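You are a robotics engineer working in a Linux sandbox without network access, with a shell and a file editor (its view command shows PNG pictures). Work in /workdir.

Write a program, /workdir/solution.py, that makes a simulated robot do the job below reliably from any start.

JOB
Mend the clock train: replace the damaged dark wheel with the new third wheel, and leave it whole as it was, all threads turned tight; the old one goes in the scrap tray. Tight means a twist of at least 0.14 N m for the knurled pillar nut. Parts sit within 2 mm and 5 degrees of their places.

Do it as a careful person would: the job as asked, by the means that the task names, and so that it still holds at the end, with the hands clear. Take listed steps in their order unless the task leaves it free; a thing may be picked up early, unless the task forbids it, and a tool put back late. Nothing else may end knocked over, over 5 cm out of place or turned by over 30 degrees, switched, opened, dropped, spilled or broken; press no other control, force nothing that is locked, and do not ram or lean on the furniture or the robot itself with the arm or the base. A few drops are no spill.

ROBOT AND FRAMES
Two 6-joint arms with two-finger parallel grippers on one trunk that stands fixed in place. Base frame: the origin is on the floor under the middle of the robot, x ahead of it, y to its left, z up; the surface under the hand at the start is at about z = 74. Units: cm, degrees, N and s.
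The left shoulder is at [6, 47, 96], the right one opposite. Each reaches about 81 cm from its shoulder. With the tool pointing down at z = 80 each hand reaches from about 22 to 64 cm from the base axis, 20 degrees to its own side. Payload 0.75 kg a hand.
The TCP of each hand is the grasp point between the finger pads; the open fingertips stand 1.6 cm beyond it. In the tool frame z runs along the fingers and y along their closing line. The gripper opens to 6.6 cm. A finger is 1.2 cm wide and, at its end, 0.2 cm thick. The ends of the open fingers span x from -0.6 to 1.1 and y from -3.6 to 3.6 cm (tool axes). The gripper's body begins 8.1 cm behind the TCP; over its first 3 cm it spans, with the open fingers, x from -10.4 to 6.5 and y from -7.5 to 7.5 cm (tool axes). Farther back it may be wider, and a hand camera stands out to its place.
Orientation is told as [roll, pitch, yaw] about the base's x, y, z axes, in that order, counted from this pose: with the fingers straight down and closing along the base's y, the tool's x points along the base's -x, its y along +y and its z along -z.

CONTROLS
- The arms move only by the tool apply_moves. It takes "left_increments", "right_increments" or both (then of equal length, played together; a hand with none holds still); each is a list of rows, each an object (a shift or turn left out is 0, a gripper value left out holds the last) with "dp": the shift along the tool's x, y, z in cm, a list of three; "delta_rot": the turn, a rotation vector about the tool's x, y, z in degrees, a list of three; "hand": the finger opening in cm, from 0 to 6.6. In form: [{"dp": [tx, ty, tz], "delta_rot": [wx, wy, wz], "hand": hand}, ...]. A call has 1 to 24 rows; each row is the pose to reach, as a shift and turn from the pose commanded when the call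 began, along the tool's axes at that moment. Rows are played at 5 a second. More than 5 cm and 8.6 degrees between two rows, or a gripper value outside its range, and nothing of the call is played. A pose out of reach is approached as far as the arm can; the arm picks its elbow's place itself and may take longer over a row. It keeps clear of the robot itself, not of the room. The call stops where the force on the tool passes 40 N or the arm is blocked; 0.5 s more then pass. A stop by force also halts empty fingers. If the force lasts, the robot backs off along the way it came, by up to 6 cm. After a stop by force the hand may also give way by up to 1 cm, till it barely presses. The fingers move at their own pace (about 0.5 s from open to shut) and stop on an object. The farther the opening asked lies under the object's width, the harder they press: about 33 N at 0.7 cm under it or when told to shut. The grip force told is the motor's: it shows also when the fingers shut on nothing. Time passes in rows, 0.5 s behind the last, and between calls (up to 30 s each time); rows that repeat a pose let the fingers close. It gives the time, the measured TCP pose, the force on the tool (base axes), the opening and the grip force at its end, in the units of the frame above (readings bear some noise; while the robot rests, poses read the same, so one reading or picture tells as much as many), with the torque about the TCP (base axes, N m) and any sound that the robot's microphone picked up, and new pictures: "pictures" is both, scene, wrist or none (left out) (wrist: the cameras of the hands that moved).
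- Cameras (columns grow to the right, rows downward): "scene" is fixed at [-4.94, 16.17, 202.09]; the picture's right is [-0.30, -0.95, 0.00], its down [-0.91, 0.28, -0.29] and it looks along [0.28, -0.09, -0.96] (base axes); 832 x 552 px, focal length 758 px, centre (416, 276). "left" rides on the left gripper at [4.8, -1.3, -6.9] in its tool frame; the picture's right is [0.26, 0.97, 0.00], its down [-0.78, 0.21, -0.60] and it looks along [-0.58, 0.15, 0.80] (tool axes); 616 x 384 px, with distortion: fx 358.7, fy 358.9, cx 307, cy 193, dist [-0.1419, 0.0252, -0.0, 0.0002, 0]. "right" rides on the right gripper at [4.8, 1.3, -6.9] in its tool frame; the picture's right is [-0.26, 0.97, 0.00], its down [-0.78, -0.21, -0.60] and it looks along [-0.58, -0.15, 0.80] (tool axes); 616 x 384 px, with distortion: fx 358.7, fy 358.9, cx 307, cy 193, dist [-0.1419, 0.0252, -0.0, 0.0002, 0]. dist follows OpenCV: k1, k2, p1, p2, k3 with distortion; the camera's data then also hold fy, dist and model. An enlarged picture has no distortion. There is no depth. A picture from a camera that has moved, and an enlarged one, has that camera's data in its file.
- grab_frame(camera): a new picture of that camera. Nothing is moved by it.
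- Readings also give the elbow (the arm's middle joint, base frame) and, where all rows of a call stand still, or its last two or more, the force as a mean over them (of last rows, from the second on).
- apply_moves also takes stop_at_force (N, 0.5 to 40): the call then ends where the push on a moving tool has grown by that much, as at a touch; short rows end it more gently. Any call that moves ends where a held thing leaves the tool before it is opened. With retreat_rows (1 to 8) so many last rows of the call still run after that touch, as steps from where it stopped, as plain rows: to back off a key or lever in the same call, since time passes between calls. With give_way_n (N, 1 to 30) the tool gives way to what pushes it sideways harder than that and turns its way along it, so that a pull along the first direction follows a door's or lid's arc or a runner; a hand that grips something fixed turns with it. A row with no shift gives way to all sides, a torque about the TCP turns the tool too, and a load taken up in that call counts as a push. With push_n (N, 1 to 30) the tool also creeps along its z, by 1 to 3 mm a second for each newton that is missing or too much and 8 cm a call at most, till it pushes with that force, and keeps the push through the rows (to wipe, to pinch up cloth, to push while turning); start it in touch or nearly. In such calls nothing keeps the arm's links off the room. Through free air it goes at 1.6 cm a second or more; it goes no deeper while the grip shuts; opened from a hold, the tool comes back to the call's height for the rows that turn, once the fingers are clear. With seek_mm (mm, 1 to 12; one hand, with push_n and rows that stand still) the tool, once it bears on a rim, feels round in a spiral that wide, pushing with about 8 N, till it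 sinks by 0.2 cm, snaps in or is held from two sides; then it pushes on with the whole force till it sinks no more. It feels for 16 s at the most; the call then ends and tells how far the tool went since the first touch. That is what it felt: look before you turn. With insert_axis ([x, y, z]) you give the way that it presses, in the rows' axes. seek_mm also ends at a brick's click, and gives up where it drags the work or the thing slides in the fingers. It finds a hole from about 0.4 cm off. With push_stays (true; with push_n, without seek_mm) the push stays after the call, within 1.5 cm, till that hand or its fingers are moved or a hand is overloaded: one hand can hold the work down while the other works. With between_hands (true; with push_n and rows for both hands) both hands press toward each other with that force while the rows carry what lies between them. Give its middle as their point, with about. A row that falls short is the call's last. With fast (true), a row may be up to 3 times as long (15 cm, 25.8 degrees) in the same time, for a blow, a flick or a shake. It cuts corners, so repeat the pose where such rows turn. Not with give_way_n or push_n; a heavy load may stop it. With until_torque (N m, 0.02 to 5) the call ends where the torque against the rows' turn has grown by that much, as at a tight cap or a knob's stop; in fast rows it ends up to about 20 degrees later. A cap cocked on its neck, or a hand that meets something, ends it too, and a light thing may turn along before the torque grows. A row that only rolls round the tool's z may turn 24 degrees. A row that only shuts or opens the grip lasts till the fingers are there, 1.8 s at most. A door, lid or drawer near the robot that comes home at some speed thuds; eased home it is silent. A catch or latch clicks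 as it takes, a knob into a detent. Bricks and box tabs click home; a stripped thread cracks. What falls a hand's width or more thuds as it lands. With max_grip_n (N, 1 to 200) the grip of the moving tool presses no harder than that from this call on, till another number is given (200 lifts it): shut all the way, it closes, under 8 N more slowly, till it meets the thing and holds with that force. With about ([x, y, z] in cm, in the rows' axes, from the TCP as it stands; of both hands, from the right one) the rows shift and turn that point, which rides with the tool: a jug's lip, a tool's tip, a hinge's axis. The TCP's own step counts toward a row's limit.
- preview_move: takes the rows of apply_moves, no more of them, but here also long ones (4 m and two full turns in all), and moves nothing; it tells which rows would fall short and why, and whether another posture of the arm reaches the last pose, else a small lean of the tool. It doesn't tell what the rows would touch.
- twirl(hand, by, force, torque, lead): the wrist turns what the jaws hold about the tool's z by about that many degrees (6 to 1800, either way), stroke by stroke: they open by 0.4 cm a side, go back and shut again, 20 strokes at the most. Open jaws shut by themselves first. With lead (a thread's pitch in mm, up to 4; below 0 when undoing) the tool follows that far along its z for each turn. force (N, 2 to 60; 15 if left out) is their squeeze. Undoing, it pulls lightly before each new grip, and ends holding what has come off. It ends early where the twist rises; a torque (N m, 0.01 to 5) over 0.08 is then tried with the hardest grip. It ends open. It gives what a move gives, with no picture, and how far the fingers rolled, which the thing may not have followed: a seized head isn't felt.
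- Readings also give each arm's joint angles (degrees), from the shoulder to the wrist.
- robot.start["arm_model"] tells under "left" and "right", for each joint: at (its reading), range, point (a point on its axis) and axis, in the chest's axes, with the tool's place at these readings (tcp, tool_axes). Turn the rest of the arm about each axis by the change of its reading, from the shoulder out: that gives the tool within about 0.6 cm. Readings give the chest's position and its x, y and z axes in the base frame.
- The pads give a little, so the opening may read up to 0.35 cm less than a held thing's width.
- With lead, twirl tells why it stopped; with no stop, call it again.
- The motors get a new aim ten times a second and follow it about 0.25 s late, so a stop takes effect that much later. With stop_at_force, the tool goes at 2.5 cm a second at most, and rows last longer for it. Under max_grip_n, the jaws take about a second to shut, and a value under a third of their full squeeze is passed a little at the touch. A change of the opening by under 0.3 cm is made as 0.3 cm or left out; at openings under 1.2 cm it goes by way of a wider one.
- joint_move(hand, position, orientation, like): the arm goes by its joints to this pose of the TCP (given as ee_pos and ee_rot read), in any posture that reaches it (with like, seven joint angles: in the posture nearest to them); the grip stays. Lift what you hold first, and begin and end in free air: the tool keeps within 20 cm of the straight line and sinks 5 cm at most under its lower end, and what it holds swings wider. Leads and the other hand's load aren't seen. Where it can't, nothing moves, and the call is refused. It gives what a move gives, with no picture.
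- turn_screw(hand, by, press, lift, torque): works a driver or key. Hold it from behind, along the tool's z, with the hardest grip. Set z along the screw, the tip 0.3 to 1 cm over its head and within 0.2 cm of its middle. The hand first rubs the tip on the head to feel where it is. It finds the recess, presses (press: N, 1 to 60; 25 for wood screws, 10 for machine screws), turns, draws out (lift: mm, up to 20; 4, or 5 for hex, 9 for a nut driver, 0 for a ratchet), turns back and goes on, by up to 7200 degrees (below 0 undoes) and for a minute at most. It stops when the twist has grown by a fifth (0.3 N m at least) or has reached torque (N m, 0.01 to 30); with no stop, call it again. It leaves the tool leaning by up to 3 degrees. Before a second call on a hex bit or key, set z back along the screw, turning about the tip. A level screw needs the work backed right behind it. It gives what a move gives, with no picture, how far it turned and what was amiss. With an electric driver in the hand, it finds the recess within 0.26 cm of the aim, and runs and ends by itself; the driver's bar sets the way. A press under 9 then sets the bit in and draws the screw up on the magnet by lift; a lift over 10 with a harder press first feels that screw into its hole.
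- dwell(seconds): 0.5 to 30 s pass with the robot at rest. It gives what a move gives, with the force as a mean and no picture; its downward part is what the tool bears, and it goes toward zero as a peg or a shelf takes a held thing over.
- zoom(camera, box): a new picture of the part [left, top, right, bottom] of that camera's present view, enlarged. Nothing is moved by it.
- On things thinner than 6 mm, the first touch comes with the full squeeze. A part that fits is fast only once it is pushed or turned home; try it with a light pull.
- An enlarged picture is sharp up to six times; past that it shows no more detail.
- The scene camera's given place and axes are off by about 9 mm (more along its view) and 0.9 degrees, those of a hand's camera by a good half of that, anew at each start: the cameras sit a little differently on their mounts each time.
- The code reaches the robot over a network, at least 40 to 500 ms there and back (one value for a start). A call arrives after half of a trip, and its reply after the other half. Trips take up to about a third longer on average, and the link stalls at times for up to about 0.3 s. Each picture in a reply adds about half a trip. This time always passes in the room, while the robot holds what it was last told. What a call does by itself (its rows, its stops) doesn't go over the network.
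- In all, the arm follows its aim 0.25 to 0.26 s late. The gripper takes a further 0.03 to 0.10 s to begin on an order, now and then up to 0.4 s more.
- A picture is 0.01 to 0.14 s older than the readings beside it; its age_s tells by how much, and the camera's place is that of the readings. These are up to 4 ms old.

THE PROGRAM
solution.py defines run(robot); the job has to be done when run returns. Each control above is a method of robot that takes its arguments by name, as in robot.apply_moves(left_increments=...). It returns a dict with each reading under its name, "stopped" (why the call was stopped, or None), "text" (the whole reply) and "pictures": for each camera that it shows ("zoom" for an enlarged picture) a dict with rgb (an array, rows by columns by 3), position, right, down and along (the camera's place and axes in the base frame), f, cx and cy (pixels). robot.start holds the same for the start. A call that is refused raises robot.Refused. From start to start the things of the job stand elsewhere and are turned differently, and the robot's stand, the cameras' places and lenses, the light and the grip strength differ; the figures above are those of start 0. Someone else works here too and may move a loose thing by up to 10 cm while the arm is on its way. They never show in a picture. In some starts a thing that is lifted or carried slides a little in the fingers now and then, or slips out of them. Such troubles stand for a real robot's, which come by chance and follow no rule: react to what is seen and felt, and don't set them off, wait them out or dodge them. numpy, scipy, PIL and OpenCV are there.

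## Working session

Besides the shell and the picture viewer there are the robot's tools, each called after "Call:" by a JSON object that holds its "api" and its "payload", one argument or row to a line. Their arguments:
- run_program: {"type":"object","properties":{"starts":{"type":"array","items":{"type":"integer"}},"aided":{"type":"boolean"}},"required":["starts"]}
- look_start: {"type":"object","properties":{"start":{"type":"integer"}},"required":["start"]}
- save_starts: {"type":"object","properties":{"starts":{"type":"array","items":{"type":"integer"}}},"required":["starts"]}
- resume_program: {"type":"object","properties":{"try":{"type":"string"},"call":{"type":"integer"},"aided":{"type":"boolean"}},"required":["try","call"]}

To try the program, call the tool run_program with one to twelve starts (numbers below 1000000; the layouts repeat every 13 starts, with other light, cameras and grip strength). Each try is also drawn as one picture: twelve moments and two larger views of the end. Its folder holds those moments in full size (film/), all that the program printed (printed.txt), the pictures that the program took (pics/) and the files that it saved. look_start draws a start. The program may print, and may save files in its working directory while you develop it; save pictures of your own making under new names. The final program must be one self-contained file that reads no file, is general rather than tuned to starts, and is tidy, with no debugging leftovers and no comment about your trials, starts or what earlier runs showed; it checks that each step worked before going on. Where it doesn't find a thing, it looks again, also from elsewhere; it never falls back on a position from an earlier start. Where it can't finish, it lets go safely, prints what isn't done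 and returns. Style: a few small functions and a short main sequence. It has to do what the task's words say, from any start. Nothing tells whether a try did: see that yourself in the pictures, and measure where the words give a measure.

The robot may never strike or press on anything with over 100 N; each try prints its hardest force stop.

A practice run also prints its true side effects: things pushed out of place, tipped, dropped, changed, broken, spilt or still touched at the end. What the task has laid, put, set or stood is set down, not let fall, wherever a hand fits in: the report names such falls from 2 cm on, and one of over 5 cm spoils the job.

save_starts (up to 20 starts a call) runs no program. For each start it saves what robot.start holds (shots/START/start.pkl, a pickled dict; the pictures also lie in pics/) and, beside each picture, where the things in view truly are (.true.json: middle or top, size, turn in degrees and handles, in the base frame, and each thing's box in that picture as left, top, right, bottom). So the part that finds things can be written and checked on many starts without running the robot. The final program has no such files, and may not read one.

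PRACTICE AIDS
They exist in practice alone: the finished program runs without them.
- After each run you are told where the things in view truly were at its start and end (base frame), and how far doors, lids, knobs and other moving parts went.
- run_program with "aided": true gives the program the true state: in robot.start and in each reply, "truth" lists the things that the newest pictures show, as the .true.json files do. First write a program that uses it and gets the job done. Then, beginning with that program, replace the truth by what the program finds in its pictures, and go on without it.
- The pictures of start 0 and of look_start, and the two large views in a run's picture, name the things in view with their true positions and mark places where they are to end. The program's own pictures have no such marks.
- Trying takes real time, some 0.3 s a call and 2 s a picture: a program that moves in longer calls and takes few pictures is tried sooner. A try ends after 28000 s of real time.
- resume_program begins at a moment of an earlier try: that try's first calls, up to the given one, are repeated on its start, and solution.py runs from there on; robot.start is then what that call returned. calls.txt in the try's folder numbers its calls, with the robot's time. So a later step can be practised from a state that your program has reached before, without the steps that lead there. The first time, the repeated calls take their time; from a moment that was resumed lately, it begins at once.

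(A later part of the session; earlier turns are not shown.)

```bash
cd /workdir && cat src/10_geom.py src/40_hand.py
```

```text
"""Mends the clock train: changes the damaged third wheel for the new one.

Both pillar nuts, the bridge and the escape wheel, which overlaps the third wheel, are laid on the mat. The
damaged wheel goes into the scrap tray, the new one into its place, and the rest is put back in reverse order.

Units are cm, degrees and N. Poses are 4 x 4 matrices. The hands find their true place by fitting the
outlines of the movement, of their own fingers and of the part that they hold to their camera's picture.
"""
import contextlib
import copy
import functools

import cv2
import numpy as np
from scipy.spatial.transform import Rotation

UP = np.array([0., 0., 1.])
TOOL_DOWN = np.diag([-1., 1., -1.])


class Failed(Exception):
    """A step did not work."""


class Lost(Failed):
    """A part left the fingers."""


# ---------------------------------------------------------------- geometry

def frame(rotation=np.eye(3), position=(0, 0, 0)):
    pose = np.eye(4)
    pose[:3, :3], pose[:3, 3] = rotation, position
    return pose


def turn(vector):
    return Rotation.from_rotvec(vector, degrees=True).as_matrix()


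def turn_of(rotation):
    return Rotation.from_matrix(rotation).as_rotvec(degrees=True)


def inverse(pose):
    return frame(pose[:3, :3].T, -pose[:3, :3].T @ pose[:3, 3])


def carry(pose, points):
    """Where points of a frame are when it has a pose, or each of several."""
    moved = np.asarray(points, float) @ np.swapaxes(pose[..., :3, :3], -1, -2)
    return moved + (pose[:, None, :3, 3] if pose.ndim == 3 else pose[:3, 3])


def unit(vector):
    return np.asarray(vector, float) / np.linalg.norm(vector, axis=-1, keepdims=True)


def heading(degrees):
    return np.array([np.cos(np.radians(degrees)), np.sin(np.radians(degrees)), 0.])


def bearing(vector):
    return np.degrees(np.arctan2(vector[1], vector[0]))


def wrap(degrees):
    return (degrees + 180) % 360 - 180


def angle(a, b):
    return np.degrees(np.arccos(np.clip(unit(a) @ unit(b), -1, 1)))


def shifted(pose, shift):
    return frame(pose[:3, :3], pose[:3, 3] + shift)


def nudged(pose, change):
    """The pose shifted by change[:3] and turned about its own origin by change[3:6]."""
    return frame(turn(change[3:6]) @ pose[:3, :3], pose[:3, 3] + change[:3])


def swung(pose, point, vector):
    """The pose turned about a point."""
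    return frame(turn(vector), point - turn(vector) @ point) @ pose


def difference(goal, pose):
    """The change that nudges the pose to the goal."""
    return np.r_[goal[:3, 3] - pose[:3, 3], turn_of(goal[:3, :3] @ pose[:3, :3].T)]


def spun(degrees, position=(0, 0, 0)):
    return frame(turn(UP * degrees), position)


def tool_pose(position, yaw, lean, point=(0, 0, 0)):
    """A point of the tool is at the position, the closing line is level, and the fingers lean toward the yaw."""
    rotation = turn(UP * yaw) @ turn([0, -lean, 0]) @ TOOL_DOWN
    return frame(rotation, position - rotation @ point)


def yaw_of(pose):
    return bearing(pose[:3, 1]) - 90


def ramp(value, low, high):
    return np.clip((value - low) / (high - low), 0, 1)


# ---------------------------------------------------------------- the arms

MOVING_JOINTS = [0, 1, 3, 4, 5, 6]
TRUNK_FRONT, TRUNK_TOP, LINK_RADIUS = 18.8, 86., 6.5


class Chain:
    """An arm's kinematics, from the model that the robot gives."""

    def __init__(self, start, side):
        model = start['arm_model'][side]
        chest = frame(np.array(start['chest axes']).T, start['chest position'])
        self.at, self.limits = (np.array(model[key], float)[MOVING_JOINTS] for key in ('at', 'range'))
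        self.points = carry(chest, model['point'])[MOVING_JOINTS]
        self.axes = np.array([unit(chest[:3, :3] @ model['axis'][j]) for j in MOVING_JOINTS])
        self.tool = chest @ frame(Rotation.from_matrix(np.array(model['tool_axes']).T).as_matrix(), model['tcp'])
        self.shoulder = self.points[1]
        self.arm_length = sum(np.linalg.norm(self.points[b] - self.points[a]) for a, b in ((1, 2), (2, 4)))
        self.hand_length = np.linalg.norm(self.tool[:3, 3] - self.points[4])

    def skeleton(self, joints):
        """The tool's pose, and the places and axes of the joints."""
        pose, points, axes = np.eye(4), [], []
        for point, axis, rotation in zip(self.points, self.axes, turn(self.axes * (joints - self.at)[:, None])):
            points.append(carry(pose, point))
            axes.append(pose[:3, :3] @ axis)
            pose = pose @ frame(rotation, point - rotation @ point)
        return pose @ self.tool, points, axes

    def forward(self, joints):
        """The tool's pose, and its change (as nudged takes it) for a degree of each joint."""
        pose, points, axes = self.skeleton(joints)
        return pose, np.c_[np.radians(np.cross(axes, pose[:3, 3] - points)), axes].T

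    def slack(self, pose):
        """How much farther the arm could stretch toward the wrist's place."""
        wrist = pose[..., :3, 3] - self.hand_length * pose[..., :3, 2]
        return self.arm_length - np.linalg.norm(wrist - self.shoulder, axis=-1)

    def usual_joints(self, goal):
        """A first guess of the joint angles for a pose."""
        outward = bearing(goal[:3, 3] - self.hand_length * goal[:3, 2] - self.shoulder)
        sense = np.sign(self.axes[0, 2])
        return np.array([sense * outward, 25, 60, 0, 85, wrap(sense * (outward - yaw_of(goal)))])

    def solve(self, goal, joints):
        """Joint angles near the given ones that reach the goal, or None."""
        if self.slack(goal) < .02:
            return None
        joints = np.array(joints, float)
        for _ in range(25):
            pose, slopes = self.forward(joints)
            miss = difference(goal, pose)
            if np.abs(miss).max() < 1e-3:
                joints[5] = wrap(joints[5])
                inside = np.all((joints > self.limits[:, 0] + 3) & (joints < self.limits[:, 1] - 3))
                return joints if inside else None
            step = np.linalg.solve(slopes.T @ slopes + 1e-7 * np.eye(6), slopes.T @ miss)
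            joints += step * min(1, 25 / np.abs(step).max())
            joints[2] = max(joints[2], 3)
        return None


class Hand:
    """One arm with its gripper and camera.

    The readings are off, so their error is learnt from pictures of the movement: joint offsets, a shift
    of the base, and a rest that holds only near the last picture. The joints stick, so each is aimed beyond
    its goal by the lag that it has shown in that direction.
    """
    ERROR_SPREAD = np.r_[1.5, 1.5, 1.5, 3, 3, 3, 1.8, 1.8, .5, .07, .07, .07, .25, .25, .25]

    def __init__(self, robot, side):
        self.robot, self.side = robot, side
        self.chain = Chain(robot.start, side)
        self.error, self.error_doubt = np.zeros(15), np.diag(self.ERROR_SPREAD ** 2)
        self.lag = np.array([[-.29, -1.9, -1.05, -.1, -.08, -.25], [.29, -.45, -.12, .1, .08, .25]])
        self.take(robot.start)
        self.aim = None
        self.last_sight = self.reading
        self.mount = inverse(self.reading) @ View(robot.start['pictures'][side]).pose
        self.gains = np.ones(3)
        self.home = tool_pose(self.chain.shoulder + (38, 0, 13), 0, 0)
        self.part, self.hold = None, None

    def take(self, reply):
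        value = {key[len(self.side) + 1:]: item for key, item in reply.items() if key.startswith(self.side + '_')}
        self.reply = reply
        self.reading = frame(Rotation.from_euler('xyz', value['ee_rot'], degrees=True).as_matrix() @ TOOL_DOWN,
                             value['ee_pos'])
        self.gap, self.force = value['finger_gap'], np.array(value['wrist_force'])
        joints = np.array(value['joint angles'])[MOVING_JOINTS]
        finer = self.chain.solve(self.reading, joints)
        self.joints = joints if finer is None or np.abs(finer - joints).max() > 1 else finer

    def error_map(self, joints):
        return np.c_[self.chain.forward(joints)[1], np.eye(6)[:, :3], np.eye(6)]

    @property
    def pose(self):
        """Where the tool truly is."""
        return nudged(self.reading, self.error_map(self.joints) @ self.error)

    def pose_at(self, joints):
        return nudged(self.chain.forward(joints)[0], self.error_map(joints) @ self.error)

    def clear_of_trunk(self, joints, gap, spare=0.):
        points = carry(self.chain.forward(joints)[0], np.vstack([finger_points(round(gap, 1)), GRIPPER_BODY]))
        return not np.any((points[:, 0] < TRUNK_FRONT + spare) & (points[:, 2] < TRUNK_TOP))

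    def hides(self, pose, eye, points):
        """The share of some points that the arm hides from an eye, with the tool at a pose."""
        joints = self.chain.skeleton(self.joints_for(pose))[1][1:] + [pose[:3, 3]]
        links = np.vstack(np.linspace(joints[:-1], joints[1:], 8)) - eye
        along = np.maximum(links @ unit(points - eye).T, 0)
        return np.mean(np.min(np.sum(links ** 2, 1)[:, None] - along ** 2, 0) < LINK_RADIUS ** 2)

    def lowest_points(self):
        """Points on the fingers and their load, in the tool's frame."""
        return np.vstack([finger_points(round(self.gap, 1))] + ([self.load.points] if self.part else []))

    @property
    def load(self):
        """The shape of the part that is held, in the tool's frame."""
        return self.part.shape(carry(inverse(self.hold), self.mount[:3, 3]), UP).moved(self.hold)

    def joints_for(self, goal, near=None):
        """The joint readings at which the tool is truly at the goal, or None."""
        joints = self.chain.usual_joints(goal) if near is None else near
        for _ in range(3 if near is None else 2):
            if joints is not None:
                joints = self.chain.solve(nudged(goal, -self.error_map(joints) @ self.error), joints)
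        return joints

    def doubt_here(self):
        """Lets the local part of the error fade with the way gone since the last picture."""
        gone = difference(self.reading, self.last_sight)
        keep = np.r_[np.ones(9), np.full(6, .9 * np.exp(-np.linalg.norm(gone / [8, 8, 8, 30, 30, 30])))]
        self.error = self.error * keep
        self.error_doubt = self.error_doubt * np.outer(keep, keep) + np.diag((1 - keep ** 2) * self.ERROR_SPREAD ** 2)
        self.last_sight = self.reading
        slopes = self.error_map(self.joints)
        return slopes @ self.error_doubt @ slopes.T

    def learn(self, change, doubt):
        """Takes in that the tool was seen at nudged(self.pose, change)."""
        slopes = self.error_map(self.joints)
        gain = self.error_doubt @ slopes.T @ np.linalg.inv(slopes @ self.error_doubt @ slopes.T + doubt)
        self.error = self.error + gain @ change
        self.error_doubt = self.error_doubt - gain @ slopes @ self.error_doubt

    def jump(self, aim):
        """Goes by its joints to a set of joint angles, which makes the commanded pose known."""
        pose = self.chain.forward(aim)[0]
        angles = Rotation.from_matrix(pose[:3, :3] @ TOOL_DOWN).as_euler('xyz', degrees=True)
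        self.take(self.robot.joint_move(hand=self.side, position=pose[:3, 3].tolist(), orientation=angles.tolist(),
                                        like=np.insert(aim, 2, 0).tolist()))
        self.aim = aim

    def stay(self):
        """Makes the commanded pose known again, as one that leaves the joints where they are."""
        self.jump(self.joints + self.lag.mean(0))

    def play(self, aims, gap=None, fast=False, **options):
        """Commands a row for each set of joint angles, more where the step is long; tells whether all were played."""
        rows, start = [], self.aim
        for aim in aims:
            count = self.rows_between(start, aim, *((13, 25.4) if fast else (4.6, 8.2)))
            rows += list(np.linspace(start, aim, count + 1)[1:])
            start = aim
        for first in range(0, len(rows), 24):
            back = inverse(self.chain.forward(self.aim)[0])
            steps = [back @ self.chain.forward(row)[0] for row in rows[first:first + 24]]
            increments = [{'dp': step[:3, 3].tolist(), 'delta_rot': turn_of(step[:3, :3]).tolist(),
                           **({} if gap is None else {'hand': float(gap)})} for step in steps]
            self.take(self.robot.apply_moves(**{self.side + '_increments': increments}, fast=fast, **options))
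            self.aim, stopped = rows[first:first + 24][-1], self.reply['stopped']
            if stopped or 'push_n' in options:
                self.stay()
            if self.part and gap is None and self.gap < self.part.width - .4:
                part, self.part = self.part, None
                raise Lost(f'the {part.name} slipped out of the fingers')
            if stopped:
                return False
        return True

    def rows_between(self, start, end, shift, swing):
        """How many rows it takes from one set of joint angles to another, by at most so much a row."""
        poses = [self.chain.forward(q)[0] for q in np.linspace(start, end, int(np.abs(end - start).max() / 30) + 2)]
        steps = np.array([difference(b, a) for a, b in zip(poses, poses[1:])])
        size = np.max(np.linalg.norm(steps.reshape(-1, 2, 3), axis=2) / [shift, swing])
        return max(1, int(np.ceil(size * len(steps) * (1 if len(steps) == 1 and size <= 1 else 1.06))))

    def aim_at(self, joints, before):
        """What to command to get from one set of joint angles to another."""
        return joints + self.lag.mean(0) + np.clip((joints - before) / .03, -1, 1) * (self.lag[1] - self.lag[0]) / 2

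    def note_lag(self, before, ways):
        """Learns from the joints that were to move in free air, each up (1) or down (-1)."""
        for j in np.flatnonzero(ways):
            edge = int(ways[j] > 0)
            change = self.aim[j] - self.joints[j] - self.lag[edge, j]
            if (self.joints[j] - before[j]) * ways[j] > .1 or change * ways[j] > 0 or j > 2:
                self.lag[edge, j] += .25 * np.clip(change, -.6, .6)
                self.lag[1 - edge, j] += (.25 if j > 2 else .1) * np.clip(change, -.6, .6)

    def aims_along(self, path, least=0.):
        """What to command for a path of joint angles; a joint that moves by less than least in all is left slack."""
        return [self.aim_at(b, np.where(np.ptp(path, axis=0) > least, a, b)) for a, b in zip(path, path[1:])]

    def follow(self, path, speed=4., free=True, **options):
        """Goes through a list of joint angles, by speed cm a row."""
        rows = [self.joints]
        for joints in path:
            count = self.rows_between(rows[-1], joints, speed, min(7.5, 4 * speed))
            rows += list(np.linspace(rows[-1], joints, count + 1)[1:])
        aims = self.aims_along(rows)
        done = self.play(aims + aims[-1:], **options)
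        if free and done and np.abs(self.joints - path[-1]).max() > 3.5:
            self.jump(self.aim_at(path[-1], self.joints))
        if free and (not done or np.abs(self.joints - path[-1]).max() > 5):
            self.stay()
            raise Failed(f'the {self.side} arm was held up on its way')
        if free:
            last_leg = path[-1] - ([rows[0]] + list(path))[-2]
            self.note_lag(rows[0], np.sign(last_leg) * (np.abs(last_leg) > .3))
        return done

    def through(self, poses):
        """The present joint angles, and those that lead on through some true poses."""
        path = [self.joints]
        for pose in poses:
            path.append(self.joints_for(pose, path[-1]))
            if path[-1] is None:
                raise Failed(f'a way is out of the {self.side} arm\'s reach')
        return path

    def straight(self, start, goal, joints):
        """The joint angles along the straight way between two true poses, or None."""
        way, path = difference(goal, start), [joints]
        count = int(max(np.linalg.norm(way[:3]) / 3, np.linalg.norm(way[3:]) / 8)) + 1
        for share in np.arange(1, count + 1) / count:
            path.append(self.joints_for(nudged(start, way * share), path[-1]))
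            if path[-1] is None:
                return None
        return path[1:]

    def line(self, goal, **options):
        """Goes straight to a true pose."""
        path = self.straight(self.pose, goal, self.joints)
        if path is None:
            raise Failed(f'a place is out of the {self.side} arm\'s reach')
        return self.follow(path, **options)

    def slopes_at(self, point):
        """How a point of the tool shifts, and how the tool turns, for a degree of each joint."""
        pose, slopes = self.chain.forward(self.joints)
        slopes[:3] += np.radians(np.cross(slopes[3:].T, pose[:3, :3] @ point)).T
        return slopes

    def settle(self, goal, point=FINGERTIP, across=.07, height=.12, twist=1.5, tries=5):
        """Brings a point of the tool to its place in the goal pose; the wrist takes up what the arm cannot."""
        target = carry(goal, point)
        for _ in range(tries):
            pose = self.pose
            miss = np.r_[target - carry(pose, point), difference(goal, pose)[3:]]
            if np.linalg.norm(miss[:2]) < across and abs(miss[2]) < height and np.linalg.norm(miss[3:]) < twist:
                return True
            step = self.best_step(self.slopes_at(point), miss, np.r_[across / 3, across / 3, height, [twist / 2] * 3])
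            before = self.joints
            if not self.play([self.aim_at(before + step, before)]):
                return False
            self.note_lag(before, np.sign(step))
        return False

    @staticmethod
    def best_step(slopes, miss, tolerance):
        """The joint step that best cancels a miss, leaving out the joints that would have too little to do."""
        least, used = np.array([.15, .15, .25, 0, 0, .3]), np.ones(6, bool)
        while True:
            step = np.zeros(6)
            step[used] = np.linalg.lstsq(slopes[:, used] / tolerance[:, None], miss / tolerance, rcond=None)[0]
            idle = used & (np.abs(step) < least)
            if not idle.any():
                return step
            used[np.argmax(np.where(idle, 1 - np.abs(step) / (least + 1e-9), -1))] = False

    def relax(self):
        """Stops pressing on what the tool touches."""
        self.play([self.joints + self.lag.mean(0)])

    def grip(self, gap):
        self.play([self.aim] * 2, gap)

    def seize(self, part, grasp):
        """Notes that the fingers have shut on a part, which they were to take with a grasp."""
        slide = difference(inverse(self.pose) @ part.pose, inverse(grasp)) * [1, 0, 1, 0, 1, 0]
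        self.part, self.hold = part, nudged(inverse(grasp), slide)

    def picture(self):
        view = View(self.robot.grab_frame(camera=self.side)['pictures'][self.side], self.gains)
        view.pose = self.pose @ self.mount
        return view

    def unhidden(self, view):
        """A picture of this hand less what the fingers and their load hide."""
        shape = fingers_shape(self.gap) + self.load if self.part else fingers_shape(self.gap)
        return view.without(shape.moved(self.pose))

    def find_mount(self, latest):
        """Finds how the camera sits, from the open fingers in its first and its latest picture."""
        views = [View(self.robot.start['pictures'][self.side], self.gains), latest]
        shape, given = fingers_shape(self.gap), self.mount
        trials = []
        for depth in np.arange(-1.5, 1.6, .3):
            points = carry(inverse(shifted(given, given[:3, 2] * depth)), shape.points)
            for view in views:
                slide, score = best_slide(view, shape, view.pixels(points), 64, 3)
                trials.append((score, given[:3, 2] * depth - given[:3, :2] @ slide / view.f * points[0, 2]))
        terms = [(view, shape, lambda x: carry(inverse(nudged(given, x)), shape.points)) for view in views]
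        fits = [Fit(terms, [.6] * 3 + [.35] * 3, np.r_[shift, 0, 0, 0], (16, 10, 5, 3, 3))
                for _, shift in sorted(trials, key=lambda trial: -trial[0])[:4]]
        best = max(fits, key=lambda fit: fit.support)
        if best.support > .6:
            self.mount = nudged(given, best.x)
        return best.support > .6

    def sight(self, view, shape):
        """Corrects the tool's place, and the view's, from a picture of a shape that stands in the room."""
        spread = np.sqrt(np.diag(self.doubt_here())) + [.08, .08, .08, .3, .3, .3]
        pose, seen = self.pose, self.unhidden(view)
        terms = [(seen, shape, lambda x: carry(inverse(nudged(pose, x) @ self.mount), shape.points))]
        fits = [Fit(terms, spread, reaches=(8, 5, 3, 3))]
        lost = spread[3:].max() > 1.5
        if lost or fits[0].support < .5:
            for yaw in (-7, -3.5, 0, 3.5, 7) if lost else (0,):
                turned = swung(pose, shape.points.mean(0), UP * yaw)
                pixels = seen.pixels(terms[0][2](difference(turned, pose)))
                slide, _ = best_slide(seen, shape, pixels, 130 if lost else 40, 4)
                camera = turned @ self.mount
                swing = camera[:3, :2] @ np.degrees([slide[1], -slide[0]]) / view.f
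                start = difference(swung(turned, camera[:3, 3], swing), pose)
                fits.append(Fit(terms, spread + [.2, .2, .2, .7, .7, .7], start, (20, 12, 8, 5, 3, 3)))
        fit = max(fits, key=lambda each: each.merit)
        if fit.support < (.55 if lost else .4) or fit.count < (120 if lost else 20):
            return False
        self.learn(fit.x, fit.doubt + np.diag([.01, .01, .01, .03, .03, .03]) ** 2)
        view.pose = self.pose @ self.mount
        return True

    def gauge(self, view):
        """Measures how the held part sits between the pads, if a view shows it well enough."""
        seen = self.part.seen_in(self, view, self.pose @ self.hold)
        if seen is not None:
            self.hold = inverse(self.pose) @ seen

    def feel(self, point, place):
        """Corrects the tool's place from the fingers having shut on something fixed, midway between them."""
        self.doubt_here()
        across = np.r_[self.pose[:3, 1], 0, 0, 0]
        miss = (place - carry(self.pose, point)) @ across[:3]
        self.learn(miss * across, 1e3 * (np.eye(6) - np.outer(across, across)) + .06 ** 2 * np.eye(6))
```

```bash
cd /workdir && cat src/60_workshop.py src/90_main.py
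```

```text
# ---------------------------------------------------------------- finding things and moving about

class Workshop:
    """Both hands, the things on the table, and the ways to look and to move. One hand works at a time."""
    SEARCH_PLACES = [(x, y) for x in (32, 54) for y in (-24, 0, 24)]
    STRAY_PLACES = [(x, y) for x in (25, 42, 59) for y in (-32, -16, 0, 16, 32)]

    def __init__(self, robot):
        self.robot, self.busy, self.parts = robot, None, []
        self.eye, self.camera_fix, self.gains = robot.start['pictures']['scene']['position'], np.eye(4), np.ones(3)
        self.hands = [Hand(robot, side) for side in ('right', 'left')]
        self.movement, self.tray = Movement(), Tray()

    def survey(self):
        """Finds the movement, the tray and the free mat, and lets each hand learn where it truly is."""
        for hand in self.hands:
            hand.jump(hand.joints_for(hand.home))
        view = self.overview()
        self.gains = view.balance()
        self.bench = Bench(view, spun(90, (*np.mean(self.SEARCH_PLACES, 0), TABLE)))
        seen = self.search(self.movement)
        self.movement.pose = spun(bearing(seen[:3, 0]), (*seen[:2, 3], TABLE))
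        self.camera_fix = self.movement.pose @ inverse(seen)
        self.tray.pose = self.search(self.tray)
        view = self.overview()
        self.bench, self.first_picture = Bench(view.without(*self.others()), self.movement.pose), view.rgb
        self.hands = [hand for hand in self.hands[::-1] if self.calibrate(hand)]
        if not self.hands:
            raise Failed('no hand camera shows the movement')

    def viewpoints(self, hand, target):
        """The poses from which a hand's camera sees a point from afar."""
        point = hand.mount[:3, 3] + 28 * hand.mount[:3, :3] @ unit([0, -.1, 1])
        poses = [tool_pose(target, bearing(target - hand.chain.shoulder) + yaw, lean, point)
                 for lean in (-8, 4, 16) for yaw in (-15, 15, -40, 40)]
        relief = self.relief()
        return [pose for pose in poses if relief.allows(hand, pose, FULL_GAP, 5, 25)]

    def calibrate(self, hand):
        """Looks at the movement, if need be from several places; tells whether it was made out."""
        for pose in self.viewpoints(hand, carry(self.movement.pose, UP * 4))[:4]:
            self.travel(hand, pose)
            view = hand.picture()
            hand.gains = hand.gains * view.balance()
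            if hand.find_mount(view) and hand.sight(view, self.movement.bulk):
                self.check_direction(view)
                return True
        return False

    def check_direction(self, view):
        """Turns the movement's frame round if the bridge's jewels lie the other way."""
        rings = np.vstack([circle(.3, NUT_SEAT, x) for x in ARBORS.values()])
        self.movement.pose = max((self.movement.pose @ spun(half) for half in (0, 180)),
                                 key=lambda pose: view.share(carry(pose, rings), 'no brass'))

    def loose_parts(self):
        return [part for part in self.parts if not part.fitted and all(hand.part is not part for hand in self.hands)]

    def others(self, thing=None):
        """The shapes of all that stands on the table, but for one thing and what the hands hold."""
        self.movement.fitted = {part.key for part in self.parts if part.fitted} if self.parts else self.movement.fitted
        things = [self.movement, self.tray] + self.loose_parts()
        shapes = [each.bulk for each in things if each is not thing and each.pose is not None]
        if thing in self.parts and thing.fitted:
            shapes[0] = movement_shape(self.movement.fitted - {thing.key}).moved(self.movement.pose)
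        return shapes

    def relief(self, thing=None, spare=0):
        return Relief(self.bench, self.others(thing), spare)

    def scene_view(self, reply):
        view = View(next(iter(reply['pictures'].values())), self.gains)
        view.pose = self.camera_fix @ view.pose
        return view

    def clear_view(self):
        """Parks the hands. An arm that would then hide much of the table from the scene camera swings inward."""
        table = lattice((24, -30, TABLE), (62, 30, TABLE), 3)
        for hand in self.hands:
            inward = -UP * np.sign(hand.home[1, 3])
            poses = [swung(hand.home, hand.chain.shoulder, inward * yaw) for yaw in (0, 35, 50, 65)]
            best = np.argmin(np.array([hand.hides(pose, self.eye, table) for pose in poses]) + [0, .2, .22, .24])
            if best:
                if np.linalg.norm((hand.pose - poses[best])[:3, 3]) > 5:
                    self.park()
                    self.busy = hand
                    hand.follow([hand.joints_for(poses[best])])
                return
        self.park()

    def overview(self):
        self.clear_view()
        return self.scene_view(self.robot.grab_frame(camera='scene'))

    def close_up(self, overview, place, radius=14):
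        self.clear_view()
        size = np.array(overview.valid.shape[::-1])
        half = np.minimum(size / size[1] * radius * overview.f / np.linalg.norm(place - overview.pose[:3, 3]), size / 2)
        middle = np.clip(overview.project(place), half, size - half)
        box = np.r_[middle - half, middle + half].astype(int).tolist()
        return self.scene_view(self.robot.zoom(camera='scene', box=box))

    def hand_view(self, place):
        """A picture of a place on the table from the nearest hand that gets to see it, or None."""
        for hand in sorted(self.hands, key=lambda hand: abs(hand.home[1, 3] - place[1])):
            for pose in self.viewpoints(hand, np.r_[place[:2], TABLE]):
                self.travel(hand, pose, FULL_GAP)
                return hand.unhidden(hand.picture())
        return None

    def masked(self, view, thing):
        """A view less the things that could be taken for the given one."""
        solids = [solid for shape in self.others(thing) for solid in shape.solids if solid[0] not in ('wood', 'red')]
        return view.without(Shape(solids)) if solids else view

    def spot(self, view, thing, place, reach):
        """The pose of a thing that a view shows within reach of a place, or None."""
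        spread = [1, 1, 1.2, 1, 1, 6] if thing is self.movement else [.8, .8, .6, *thing.wobble]
        view = self.masked(view, thing)
        fit = locate(view, thing.shape, thing.guesses(place), reach, spread)
        enough = fit.support > .5 and fit.count * max(fit.support + .3, 1) > thing.least_edges
        pose = thing.borne_out(view, fit.pose) if enough else None
        if pose is None or thing is self.movement:
            return pose
        return self.grounded(thing, pose, thing.middle(pose) - view.pose[:3, 3])

    def grounded(self, thing, pose, way):
        """The pose slid along a line till the thing rests on the table, in the tray or, if it fell, on a block."""
        place = thing.middle(pose)
        in_tray = thing is not self.tray and self.tray.holds(place)
        ground = TABLE + (self.tray.floor if in_tray else thing.astray * self.bench.read(self.bench.tops, place))
        return shifted(pose, way * (ground - carry(pose, thing.feet)[:, 2].min()) / way[2])

    def outlooks(self, thing):
        """The scene camera's view, then the hands' from place to place; each with its places and a closer look.

        What was found before is sought round its last place and more widely; what has gone astray, only where the
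        scene has changed.
        """
        overview = self.overview()
        last = [] if thing.pose is None else [thing.middle(thing.pose)[:2]]
        if thing.astray:
            change = np.abs(cv2.blur(np.log((overview.rgb + 20) / (self.first_picture + 20)), (3, 3))).max(2)
            overview.valid *= cv2.dilate(np.uint8(change > .25), np.ones((19, 19), np.uint8))
        yield overview, last + self.STRAY_PLACES if last else self.SEARCH_PLACES, lambda at: self.close_up(overview, at)
        for place in last + self.SEARCH_PLACES:
            view = self.hand_view(place)
            if view:
                yield view, [place], lambda near: self.hand_view(near) or view

    def search(self, thing):
        """Looks for a thing all over the table, and gives its pose."""
        for view, places, closer in self.outlooks(thing):
            guesses, tried = [pose for place in places for poses in thing.guesses(place) for pose in poses], []
            for pose in candidates(self.masked(view, thing), thing.shape, guesses, 13 if places[1:] else 17):
                place = thing.middle(pose)
                if len(tried) <= min(len(places), 6) and all(np.linalg.norm(place - other) > 3 for other in tried):
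                    tried.append(place)
                    found = self.spot(closer(place), thing, place, 3)
                    if found is not None:
                        return found
        raise Failed(f'the {thing.name} is nowhere to be seen')

    def search_movement(self, wheel):
        """Looks from several sides for a wheel that lies among the others; gives its pose, or None."""
        views = [self.close_up(self.overview(), wheel.middle(wheel.seat))]
        for hand in self.hands:
            for pose in self.viewpoints(hand, wheel.middle(wheel.seat))[2:4]:
                self.travel(hand, pose, FULL_GAP)
                views.append(hand.unhidden(self.look(hand)))
        views = [view.without(*(part.bulk for part in self.loose_parts() if part is not wheel)) for view in views]
        pose, clarity = wheel.lodged_pose(views, carry(self.movement.pose, lattice((-13, -7.5, 1), (13, 7.5, 9), .3)))
        return pose if clarity > (.55 if wheel.standing_pose(views)[1] > .65 else .3) else None

    def review(self, things):
        """Finds things anew, in case they were moved. One that does not show keeps its last place."""
        view = self.overview()
        for thing in things:
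            place = thing.middle(thing.pose)
            seen = self.spot(self.close_up(view, place), thing, place, 4)
            with contextlib.suppress(Failed):
                thing.pose = self.search(thing) if seen is None else seen

    def look(self, hand):
        """A picture of a hand's camera; the hand's place is corrected by what it shows of the movement."""
        view = hand.picture()
        hand.sight(view, self.others()[0])
        return view

    def raised(self, hand, pose, height):
        """The pose lifted till fingers and load are at a height, and drawn in as far as the arm's length demands."""
        pose = shifted(pose, UP * max(0, height - carry(pose, hand.lowest_points()).min(0)[2]))
        for _ in range(12):
            joints = hand.joints_for(pose)
            if joints is not None and joints[2] > 14:
                break
            pose = shifted(pose, .6 * unit((hand.chain.shoulder - pose[:3, 3]) * [1, 1, 0]))
        return pose

    def lift(self, hand, by):
        hand.line(self.raised(hand, shifted(hand.pose, UP * by), TABLE), speed=1.5)

    def travel(self, hand, goal, gap=None):
        """Takes a hand to a pose: up, over whatever lies between, and down. To a near one it may go straight."""
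        if self.busy is not hand:
            self.park()
        self.busy, relief = hand, self.relief()
        for height in [TABLE] * int(np.linalg.norm((goal - hand.pose)[:3, 3]) < 4) + [86, 91, 97, 103]:
            first, second = (self.raised(hand, pose, height) for pose in (hand.pose, goal))
            up, top = hand.straight(hand.pose, first, hand.joints), hand.joints_for(second)
            down = None if top is None else hand.straight(second, goal, top)
            if up and down and relief.passable(hand, up[-1], top):
                return hand.follow(up + [top] + down, gap=gap)
        raise Failed(f'the {hand.side} hand finds no free way')

    def come_over(self, hand, part, goal, gap=None):
        """Takes a hand over a part's seat. Leaning there, its camera sees little, so it first looks from behind."""
        back = shifted(goal, goal[:3, 2] * [-1, -1, 0] * part.look_back + UP)
        if not part.lodged and np.linalg.norm((back - goal)[:2, 3]) > 3 and self.relief().allows(hand, back, hand.gap):
            self.travel(hand, back, gap)
            self.look(hand)
        self.travel(hand, goal, gap)

    def park(self):
        """Takes the hand that is at work out of the way."""
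        if self.busy:
            self.travel(self.busy, self.busy.home)
            self.busy = None


# ---------------------------------------------------------------- the job

def list_parts(shop):
    """Lists the movement's parts from the top down, and looks for the new wheel."""
    movement = shop.movement
    new = Wheel('new wheel', 'third', movement)
    shop.parts = [Nut('first pillar nut', PILLARS[0], movement, (PILLARS[0], 0, NUT_SEAT)),
                  Nut('second pillar nut', PILLARS[1], movement, (PILLARS[1], 0, NUT_SEAT)),
                  Bridge('train bridge', 'bridge', movement, (0, 0, BRIDGE_SEAT)),
                  Wheel('escape wheel', 'escape', movement), Wheel('damaged wheel', 'third', movement, worn=True),
                  new, Wheel('centre wheel', 'centre', movement)]
    new.fitted, new.pose = False, None
    new.pose = shop.search(new)


def take_out(shop, part):
    bring(shop, part, fitting_holds(shop, part))


def scrap(shop, part):
    """Lays a part in the tray and looks whether it is there."""
    bring(shop, part, [])
    shop.review([shop.tray, part])
    part.doubtful = not shop.tray.holds(part.middle(part.pose))


def steps_left(parts):
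    """What remains to be done: all that lies over the lowest part that is amiss comes out, and is fitted anew."""
    amiss = [rank for rank, part in enumerate(parts) if part.doubtful or not (part.fitted or part.worn)]
    upper = parts[:max(amiss, default=-1) + 1]
    out = [part for part in upper if part.lodged]
    out += [part for part in upper[:-1] if (part.fitted or part.doubtful) and not part.lodged]
    steps = [(turn_over, part) for part in upper if part.flipped]
    steps += [(scrap if part.worn else take_out, part) for part in out]
    return steps + [(fit, part) for part in upper[::-1] if not part.worn]


def free_hand(shop):
    """Lets the hand that is at work lay down what it holds, or open and lift clear."""
    hand = shop.busy
    if hand and not hand.part and hand.gap < 3:
        hand.grip(max(hand.gap + 1, 2))
    if hand:
        hand.line(shop.raised(hand, hand.pose, 86), speed=1.5, free=False)
    if hand and hand.part:
        lay(shop, hand, all_holds(shop, hand.part))


def find_again(shop, part):
    """Looks for what a stray part may have hit, then for the part. If it lies nowhere, it may be on its seat."""
    part.fitted, part.lodged, part.astray, part.doubtful = False, False, True, True
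    shop.review([other for other in shop.loose_parts() if other is not part])
    try:
        part.pose = shop.search(part)
    except Failed:
        seen = shop.search_movement(part) if isinstance(part, Wheel) else None
        part.fitted, part.lodged, part.pose = (True, False, part.seated) if seen is None else (False, True, seen)


def attempt(shop, step, part):
    """Does a step; where that fails, frees the hand and finds the part again."""
    try:
        step(shop, part)
    except Failed as trouble:
        print(f'Trying again: {trouble}.')
        with contextlib.suppress(Lost):
            free_hand(shop)
        if isinstance(trouble, Lost) or part.doubtful or not part.fitted:
            find_again(shop, part)
        part.doubtful = True


def check_train(shop):
    """While the bridge is off, seeks the wheels that are gone from the movement and straightens those that lean."""
    for _ in range(6) if all(isinstance(part, Wheel) for part in shop.parts if part.fitted) else ():
        view = shop.close_up(shop.overview(), carry(shop.movement.pose, UP * BRIDGE_SEAT))
        seen = [(wheel, *wheel.standing_pose([view])) for wheel in shop.parts if wheel.fitted]
        gone = [wheel for wheel, _, clarity in seen if clarity < .6 and not wheel.doubtful]
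        leaning = [(wheel, pose) for wheel, pose, clarity in seen if clarity > .6 and angle(pose[:3, 2], UP) > 3.5]
        if gone:
            find_again(shop, gone[0])
        elif leaning:
            wheel, wheel.pose = min(leaning, key=lambda each: each[1][2, 2])
            attempt(shop, straighten, wheel)
            wheel.pose = wheel.seat if wheel.fitted else wheel.pose
        else:
            return


def mend(shop):
    """Does step after step, as the state of the parts demands."""
    tried = []
    while steps := steps_left(shop.parts):
        tried.append(steps[0])
        if tried.count(steps[0]) > 8:
            raise Failed('a step fails again and again')
        attempt(shop, *steps[0])
        check_train(shop)


def run(robot):
    shop = Workshop(robot)
    try:
        shop.survey()
        list_parts(shop)
        mend(shop)
        shop.park()
    except (Failed, robot.Refused) as trouble:
        undone = [f'{step.__name__.replace("_", " ")} the {part.name}' for step, part in steps_left(shop.parts)]
        print(f'Stopped: {trouble}. Not done: {", ".join(undone) or ("park the hand" if shop.parts else "all")}.')
        with contextlib.suppress(Failed, robot.Refused):
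            free_hand(shop)
            shop.park()
```

```bash
cd /workdir && cat src/80_steps.py
```

```text
# ---------------------------------------------------------------- taking and laying down

def find_near(shop, hand, part, hover):
    """The pose of a loose part as a hand sees it from behind its pose over it, else from around that; or None."""
    place, gap, relief = part.middle(part.pose), part.opening + 2.5, shop.relief(part)
    back = shifted(hover, hover[:3, 2] * [-1, -1, 0] * part.step_back)
    around = [swung(hover @ frame(position=(x, 0, -3)), place, UP * yaw) for x, yaw in ((0, 25), (0, -25), (3, 0))]
    around = [pose for pose in around if relief.allows(hand, pose, gap)]
    for pose in [back if relief.allows(hand, back, gap) else hover] + around:
        shop.travel(hand, pose, gap)
        seen = shop.spot(hand.unhidden(shop.look(hand)), part, place, 4)
        if seen is not None:
            return seen
    return None


def approach(shop, hand, part, grasp):
    """Brings the open fingers over a part and looks; gives the grasp as it then is, or None to plan anew."""
    planned = part.pose @ grasp
    hover = shifted(planned, UP * HOVER)
    if part.fitted or part.lodged:
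        shop.come_over(hand, part, hover, part.opening)
        shop.look(hand)
        return grasp
    seen = find_near(shop, hand, part, hover)
    part.pose = shop.search(part) if seen is None else seen
    grasp = min((spun(spin) @ grasp for spin in part.spins),
                key=lambda each: np.abs(difference(part.pose @ each, planned)).sum())
    miss = difference(part.pose @ grasp, planned)
    near = seen is not None and np.linalg.norm(miss[:3]) < 3 and np.linalg.norm(miss[3:]) < 20
    return grasp if near and shop.relief(part, NO_MARGIN).workable(hand, part.pose @ grasp, part, HOVER) else None


def close_on(hand, part, grasp):
    """Lowers the fingers round a part and shuts them; tells whether they have it."""
    goal = shifted(part.pose @ grasp, -UP * part.dig * part.fitted)
    hand.line(shifted(goal, UP * 2.5), speed=2, gap=part.opening)
    hand.line(goal, speed=1, free=False)
    hand.settle(goal, across=.12, height=.1, tries=3)
    if part.dig and not part.fitted:
        hand.line(shifted(goal, -UP * part.dig), speed=.2, free=False)
    hand.grip(0)
    if not -.32 < hand.gap - part.width < (.55 if part.lodged else .18):
        hand.grip(part.opening)
        hand.line(shifted(goal, UP * HOVER))
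        if part.fitted or part.lodged:
            raise Failed(f'the fingers missed the {part.name}')
        return False
    hand.seize(part, grasp)
    return True


def take(shop, hand, part, grasp):
    """Lifts a part just clear of its place; tells whether the hand has it."""
    grasp = approach(shop, hand, part, grasp)
    if grasp is None or not close_on(hand, part, grasp):
        return False
    if part.fitted and isinstance(part, Nut):
        unscrew(shop, hand, part)
    else:
        hand.line(shifted(hand.pose, UP * 1.5), speed=.5)
    if part.fitted and isinstance(part, Wheel):
        shop.lift(hand, part.lift - 1.5)
    part.fitted = part.lodged = part.doubtful = False
    return True


def sink(hand, goal, heights, push=3.):
    """Goes down toward a pose, height by height, till the tool bears on something; tells whether it did."""
    hand.line(shifted(goal, UP * heights[0]), speed=1, free=False)
    unloaded = hand.force[2]
    for height in heights[1:]:
        hand.line(shifted(goal, UP * height), speed=.3, free=False)
        if hand.force[2] - unloaded > push:
            return True
    return False


def let_go(shop, hand, part, pose, *gaps):
    """Opens the fingers, gap by gap, so that a part that starts to roll comes to rest between them; then lifts them."""
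    part.pose, hand.part = pose, None
    hand.relax()
    for gap in gaps:
        hand.play([hand.aim] * 4, gap)
    shop.lift(hand, HOVER)


def place_is_free(shop, view, part, pose):
    """Whether a view shows the tray, or bare mat, where a part is to lie."""
    tray = shop.tray
    if tray.holds(part.middle(pose)):
        return refine(shop.masked(view, tray), tray.shape, tray.pose, tray.pose, [.3] * 3 + [1] * 3).support > .75
    return view.share(part.outline(pose), 'mat') > .85


def lay(shop, hand, holds):
    """Sets the held part down on the mat, for one of the holds to take it again; without any, in the tray."""
    part = hand.part
    for last_try in (False, False, True):
        pose, grasp = last_move(shop, hand, holds)
        shop.travel(hand, shifted(pose @ grasp, UP * HOVER))
        if place_is_free(shop, hand.unhidden(shop.look(hand)), part, pose) or last_try:
            break
        shop.review([shop.tray] + shop.loose_parts())
    sink(hand, pose @ grasp, np.r_[.7, .15:-.9:-.25])
    let_go(shop, hand, part, shop.grounded(part, pose, UP), part.width + .6, max(part.opening, 3))
    seen = shop.spot(hand.unhidden(shop.look(hand)), part, part.middle(part.pose), 4)
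    part.pose = part.pose if seen is None else seen


def slide(hand, touch, way):
    """Presses the shut fingertips on a part's top, and draws it along the table."""
    if sink(hand, touch, np.r_[1.2:-1.3:-.25], 4):
        pressing = hand.aim - hand.lag.mean(0)
        path = hand.straight(hand.pose_at(pressing), shifted(hand.pose_at(pressing), way), pressing) or []
        hand.follow([pressing] + path, speed=.4, free=False)


def hoist(hand, wheel, touch, way):
    """Pinches the top of a lying wheel's rim, lifts it aside, sets it on the rim and lets it tip back."""
    way = way + (carry(wheel.pose, UP * DISCS[wheel.key][1]) - carry(touch, FINGERTIP)) * [2, 2, 0]
    hand.line(touch, speed=.4, free=False)
    hand.grip(0)
    for shift in (0, way):
        hand.line(shifted(touch, shift + UP * (wheel.drag_lift + .5)), speed=1)
    sink(hand, shifted(touch, way), np.r_[1.2:-.6:-.25])
    hand.relax()
    for gap in (1.2, 3):
        hand.play([hand.aim] * 4, gap)


def drag(shop, part, hand, touch, way):
    """Draws a part away with the fingertips, if it still lies where it did, and looks where it has got to."""
    place, seen = part.middle(part.pose), find_near(shop, hand, part, shifted(touch, UP * HOVER))
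    part.pose = shop.search(part) if seen is None else seen
    if np.linalg.norm(part.middle(part.pose) - place) > 2:
        return
    touch = min(part.touches(), key=lambda each: np.abs(difference(each, touch)).sum())
    shop.travel(hand, shifted(touch, UP * HOVER), part.drag_gap)
    hand.line(shifted(touch, UP * 1.5), speed=1.5)
    hand.settle(shifted(touch, UP * 1.2), across=.12)
    if isinstance(part, Wheel):
        hoist(hand, part, touch, way)
    else:
        slide(hand, touch, way)
    part.pose = shifted(part.pose, carry(hand.pose - touch, FINGERTIP) * [1, 1, 0])
    shop.lift(hand, HOVER)
    shop.review([part])


def make_room(shop, part):
    """Draws a part that lies too tight to be gripped into the open, or else moves the nearest nut out of its way."""
    move = None if part.lodged else drag_move(shop, part)
    if move:
        return drag(shop, part, *move)
    outline = part.outline(part.pose)
    nuts = [(np.linalg.norm(outline - nut.middle(nut.pose), axis=1).min(), nut) for nut in shop.loose_parts()
            if isinstance(nut, Nut) and not isinstance(part, Nut)]
    distance, nut = min(nuts, key=lambda each: each[0], default=(np.inf, None))
    if distance > 6:
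        raise Failed(f'the {part.name} lies out of reach')
    return bring(shop, nut, fitting_holds(shop, nut))


def straighten(shop, wheel):
    """Takes a wheel that leans in its hole by the top, and sets it upright."""
    holds = [(0, hand, lean, 5.1) for hand in shop.hands for lean in (0, 15, 30)]
    hold, grasp = next(grasps(shop.relief(wheel), wheel, wheel.pose, holds, wheel.spins), (None, None))
    if hold and close_on(hold[1], wheel, approach(shop, hold[1], wheel, grasp)):
        hold[1].line(wheel.seat @ inverse(hold[1].hold), speed=.3, free=False)
        let_go(shop, hold[1], wheel, wheel.seat, wheel.opening)


def bring(shop, part, next_holds):
    """Lays a part on the mat so that one of the next holds can take it; without any, in the tray."""
    for _ in range(6):
        move = first_move(shop, part, (fitting_holds if part.fitted else all_holds)(shop, part), next_holds)
        if move is None and part.fitted:
            raise Failed(f'there is no place to lay the {part.name}')
        if move is None:
            make_room(shop, part)
        elif take(shop, move[0], part, move[1]):
            hand, grasp, pose = move
            shop.travel(hand, shifted(pose @ grasp, UP * HOVER))
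            hand.gauge(shop.look(hand))
            return lay(shop, hand, next_holds)
    raise Failed(f'the {part.name} could not be picked up')


def turn_over(shop, bridge):
    """Lifts the bridge by one end, so loosely that it swings down; sets it on its other end and lays it over."""
    holds = [(0, hand, 0, end) for hand in shop.hands for end in (-6.5, 6.5)]
    hand, first, last = turning_move(shop, bridge, holds) or (None,) * 3
    if hand is None:
        return bring(shop, bridge, holds)
    shop.travel(hand, shifted(bridge.pose @ first, UP * HOVER), bridge.opening)
    shop.look(hand)
    if close_on(hand, bridge, first):
        top, *arc, end = tipping_arc(bridge, last)
        hand.grip(hand.gap - .1)
        shop.lift(hand, 17)
        hand.hold = swung(hand.hold, FINGERTIP, (0, -90 * np.sign(hand.hold[0, 3]), 0))
        shop.travel(hand, shifted(top, UP * 2))
        hand.hold = inverse(last)
        hand.follow(hand.through([top, *arc])[1:], speed=1, free=False, gap=bridge.width - .3)
        sink(hand, end, np.r_[.7, .15:-.9:-.25])
        let_go(shop, hand, bridge, bridge.pose, bridge.opening)
    return shop.review([bridge])


def fetch(shop, part):
    """Takes a loose part in a hold in which it can be fitted, if need be after laying it elsewhere; gives the hand."""
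    holds = fitting_holds(shop, part)
    for count in range(7):
        options = (option for spare in SPARES[1:] + (NO_MARGIN,) * (count > 0)
                   for option in grasps(shop.relief(part, spare), part, part.pose, holds, part.spins))
        hold, grasp = next(options, (None, None))
        if hold is None:
            bring(shop, part, holds)
        elif take(shop, hold[1], part, grasp):
            shop.lift(hold[1], HOVER - 1.5)
            hold[1].gauge(shop.look(hold[1]))
            return hold[1]
    raise Failed(f'the {part.name} could not be picked up')


# ---------------------------------------------------------------- fitting

PECKS = [(0, 0), (0, 0), (.12, 0), (-.12, 0), (0, .12), (0, -.12), (.22, .1), (-.22, -.1), (.22, -.1), (-.22, .1)]


def line_up(shop, hand, seat, across):
    """Brings the held part just over a seat, after a last look; gives the tool's pose with the part on it."""
    part = hand.part
    hand.line(shifted(seat, UP * (part.entry + .7)) @ inverse(hand.hold), speed=1.5)
    hand.gauge(shop.look(hand))
    goal = seat @ inverse(hand.hold)
    hand.settle(shifted(goal, UP * (part.entry + .45)), hand.hold[:3, 3], across, height=.2, twist=part.twist)
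    return goal


def peck(shop, hand, seat):
    """Sinks the held part toward a seat; gives how high over the seat it comes to bear."""
    sink(hand, line_up(shop, hand, seat, .05), np.arange(hand.part.entry + .2, -.25, -.22), 4)
    return (hand.pose @ hand.hold - seat)[2, 3]


def find_holes(shop, hand, seat):
    """Lowers the held wheel or bridge, here and there, till it goes in; tells whether it did.

    The camera tells little of how far off the part is. The first touch beside the hole makes up for that.
    """
    part = hand.part
    ways = np.array([heading(yaw_of(hand.pose) + quarter) for quarter in (0, 90)])
    for count, offset in enumerate(PECKS):
        rise = peck(shop, hand, shifted(seat, offset @ ways))
        if rise < .3:
            return True
        if count == 0 and abs(rise - part.entry) < .35:
            sight_line = hand.pose[:3, :3] @ (hand.hold - hand.mount)[:3, 3]
            seat = shifted(seat, sight_line * (rise - part.entry) / sight_line[2])
        hand.line(shifted(hand.pose, UP * (part.entry + .5 - rise)), speed=.5, free=False)
    return False


def find_stud(shop, hand, seat):
    """Feels the held nut onto its stud; tells whether it seems to sit there. The arm yields outward as it presses."""
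    nut, inward = hand.part, unit((hand.chain.shoulder - seat[:3, 3]) * [1, 1, 0])
    goal = line_up(shop, hand, shifted(seat, .15 * inward), .08)
    hand.line(shifted(goal, UP * (nut.entry + .1)), speed=.3, free=False)
    hand.play([hand.aim] * 2, push_n=5, seek_mm=4, insert_axis=(-hand.reading[2, :3]).tolist())
    miss = (hand.pose @ hand.hold - seat)[:3, 3]
    return np.linalg.norm(miss[:2]) < .55 and -.35 < miss[2] < nut.entry


def insert(shop, hand):
    """Lowers the held part till it is in its hole or on its studs, and keeps hold of it; tells whether it went in."""
    part = hand.part
    goal = next(seat_poses(shop.relief(part, NO_MARGIN), hand, part, hand.hold), (None, None))[1]
    if goal is None:
        return False
    seat, aside = goal @ hand.hold, part.sidestep * shop.movement.pose[:3, 0]
    shop.come_over(hand, part, shifted(goal, aside + UP * part.lift))
    hand.gauge(shop.look(hand))
    hand.line(shifted(seat, aside + UP * (part.entry + 1.2)) @ inverse(hand.hold), speed=1.5)
    if (find_stud if isinstance(part, Nut) else find_holes)(shop, hand, seat):
        return True
    shop.lift(hand, part.lift - (hand.pose @ hand.hold - seat)[2, 3])
    return False


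def put_in(shop, hand, part):
    """Brings the held part onto its seat, a nut by turning it down tight; tells whether that worked."""
    if isinstance(part, Nut):
        return any(insert(shop, hand) and screw_on(shop, hand, part) for _ in range(2))
    return insert(shop, hand)


def fit(shop, part):
    """Fetches a loose part and puts it in its place; if it does not go in, lays it down again."""
    hand = fetch(shop, part)
    if not part.flipped and put_in(shop, hand, part):
        let_go(shop, hand, part, part.seat, part.opening)
        part.fitted = True
    else:
        lay(shop, hand, fitting_holds(shop, part))


# ---------------------------------------------------------------- threads

class Wrench:
    """A hand that turns a nut on its stud, stroke by stroke."""
    EASY_GRIP = 1.7

    def __init__(self, shop, hand, nut):
        self.shop, self.hand, self.nut, self.misses = shop, hand, nut, 0
        self.lean = min(nut.leans, key=lambda lean: abs(lean - angle(hand.pose[:3, 2], -UP)))
        self.ends = sweep(shop.relief(nut), hand, nut, self.lean)
        hand.part, nut.fitted, nut.undone = None, True, np.clip(nut.undone, 0, nut.TURNS)

    @property
    def spin(self):
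        return self.ends[0] + (yaw_of(inverse(self.nut.seat) @ self.hand.pose) - self.ends[0] + 15) % 360 - 15

    def pose(self, spin):
        return self.nut.seated @ self.nut.grasp(spin, self.lean)

    def offset(self):
        """How far the pads are off their place on the nut, in the tool's frame."""
        return carry(inverse(self.pose(self.spin)) @ self.hand.pose, FINGERTIP) - FINGERTIP

    def grips(self):
        return abs(self.hand.gap - self.nut.width) < .4

    def swing(self, start, by, climb, gap, pace=None, **options):
        """Sets the fingers to a gap, then turns a pose round the stud as it climbs; tells whether it got there."""
        hand, shares = self.hand, np.linspace(0, 1, int(abs(by) / (pace or (12 if self.lean else 23))) + 2)[1:]
        poses = [shifted(swung(start, self.nut.seat[:3, 3], UP * by * share), UP * climb * share) for share in shares]
        aims = hand.aims_along(hand.through(poses), 1.5)
        return hand.play([hand.aim] + aims + aims[-1:], gap, fast=True, **options)

    def set_on(self, spin):
        self.hand.settle(self.pose(spin), across=.2, height=.2, twist=3, tries=4)
        if np.linalg.norm(self.offset()) > .45:
            self.start_over()

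    def start_over(self):
        """Lifts the fingers clear of a nut that they have missed, looks, and lowers them round it again."""
        self.misses += 1
        if self.misses > 2:
            raise Lost(f'the fingers get no hold on the {self.nut.name}')
        hand, spin = self.hand, np.clip(self.spin, *self.ends)
        hand.line(shifted(hand.pose, UP * 2), speed=1, free=False)
        hand.line(shifted(self.pose(spin), UP * 2.2), speed=1, free=False, gap=self.nut.opening)
        self.shop.look(hand)
        hand.line(self.pose(spin), speed=1, free=False)
        self.set_on(spin)

    def go_back(self, spin):
        """Swings the open fingers to a spin."""
        self.swing(self.pose(self.spin), spin - self.spin, 0, self.nut.opening)
        self.set_on(spin)

    def stroke(self, spin, gap=0, press=0., **options):
        """Grips the nut and turns it to a spin, following its thread; tells whether it got there.

        The pads may roll off a nut that resists. They are then set round it again.
        """
        hand, nut, first = self.hand, self.nut, self.spin
        start = shifted(self.pose(first) @ frame(position=self.offset() * [1, 0, 1]), -UP * press)
        done = self.swing(start, spin - first, (spin - first) / 360 * nut.PITCH, gap, **options)
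        if not self.grips():
            self.start_over()
            return False
        self.misses, nut.undone = 0, nut.undone + (self.spin - first) / 360
        hand.feel(FINGERTIP, nut.middle(nut.seated))
        return done

    def comes_off(self):
        """Pulls at the nut, if it is gripped. If that lifts it off its stud, it is in the hand from then on."""
        hand, nut, start = self.hand, self.nut, self.hand.pose
        for pull in (.8, 1.4, 2) if self.grips() else ():
            hand.line(shifted(start, UP * pull), speed=.7, free=False)
            risen = carry(hand.pose - start, FINGERTIP)[2]
            if not self.grips():
                self.start_over()
                return False
            if hand.force[2] < -9:
                break
            if risen > .5:
                nut.fitted, nut.undone, nut.pose = False, nut.TURNS, shifted(nut.seated, UP * risen)
                hand.seize(nut, nut.grasp(self.spin, self.lean))
                return True
        hand.line(start, free=False)
        return False

    def run_down(self):
        """Turns the nut down with an easy grip till it meets the bridge."""
        for _ in range(int(10 * 360 / np.ptp(self.ends))):
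            self.go_back(self.ends[1])
            free = self.stroke(self.ends[0], self.EASY_GRIP, until_torque=.1)
            if self.nut.undone < (-1.5 if free else .5):
                return

    def tighten(self, twist):
        """Turns on slowly with the full grip; tells whether the twist came up so far before the pads slipped."""
        self.go_back(min(self.spin + 40, self.ends[1]))
        return not self.stroke(self.spin - 40, pace=2.5, until_torque=twist) and self.grips()


def unscrew(shop, hand, nut):
    """Undoes the gripped nut till a pull lifts it off its stud, and keeps hold of it."""
    wrench = Wrench(shop, hand, nut)
    hand.feel(FINGERTIP, nut.middle(nut.seated))
    if wrench.ends[1] - wrench.spin > 120:
        wrench.stroke(wrench.spin + 80)
    for _ in range(int(13 * 360 / np.ptp(wrench.ends))):
        wrench.stroke(wrench.ends[1])
        if nut.undone > nut.TURNS - .1 and wrench.comes_off():
            return
        wrench.go_back(wrench.ends[0])
    raise Failed(f'the {nut.name} does not come off')


def screw_on(shop, hand, nut):
    """Turns the nut, which rests on its stud, down and tight. If its thread does not take, it stays in the hand.

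    Where the pads slip before the full twist, the nut has to withstand the least twist that counts as tight.
    """
    wrench = Wrench(shop, hand, nut)
    if wrench.spin - wrench.ends[0] < 100:
        wrench.stroke(min(wrench.spin + 40, wrench.ends[1]), press=.2)
    wrench.stroke(wrench.ends[0], press=.2)
    if wrench.comes_off():
        return False
    for twist in [.24] + [.15] * 4:
        wrench.run_down()
        if wrench.tighten(twist):
            return True
    print(f'The {nut.name} is turned as far as the pads hold, but its twist is not confirmed.')
    return True
```

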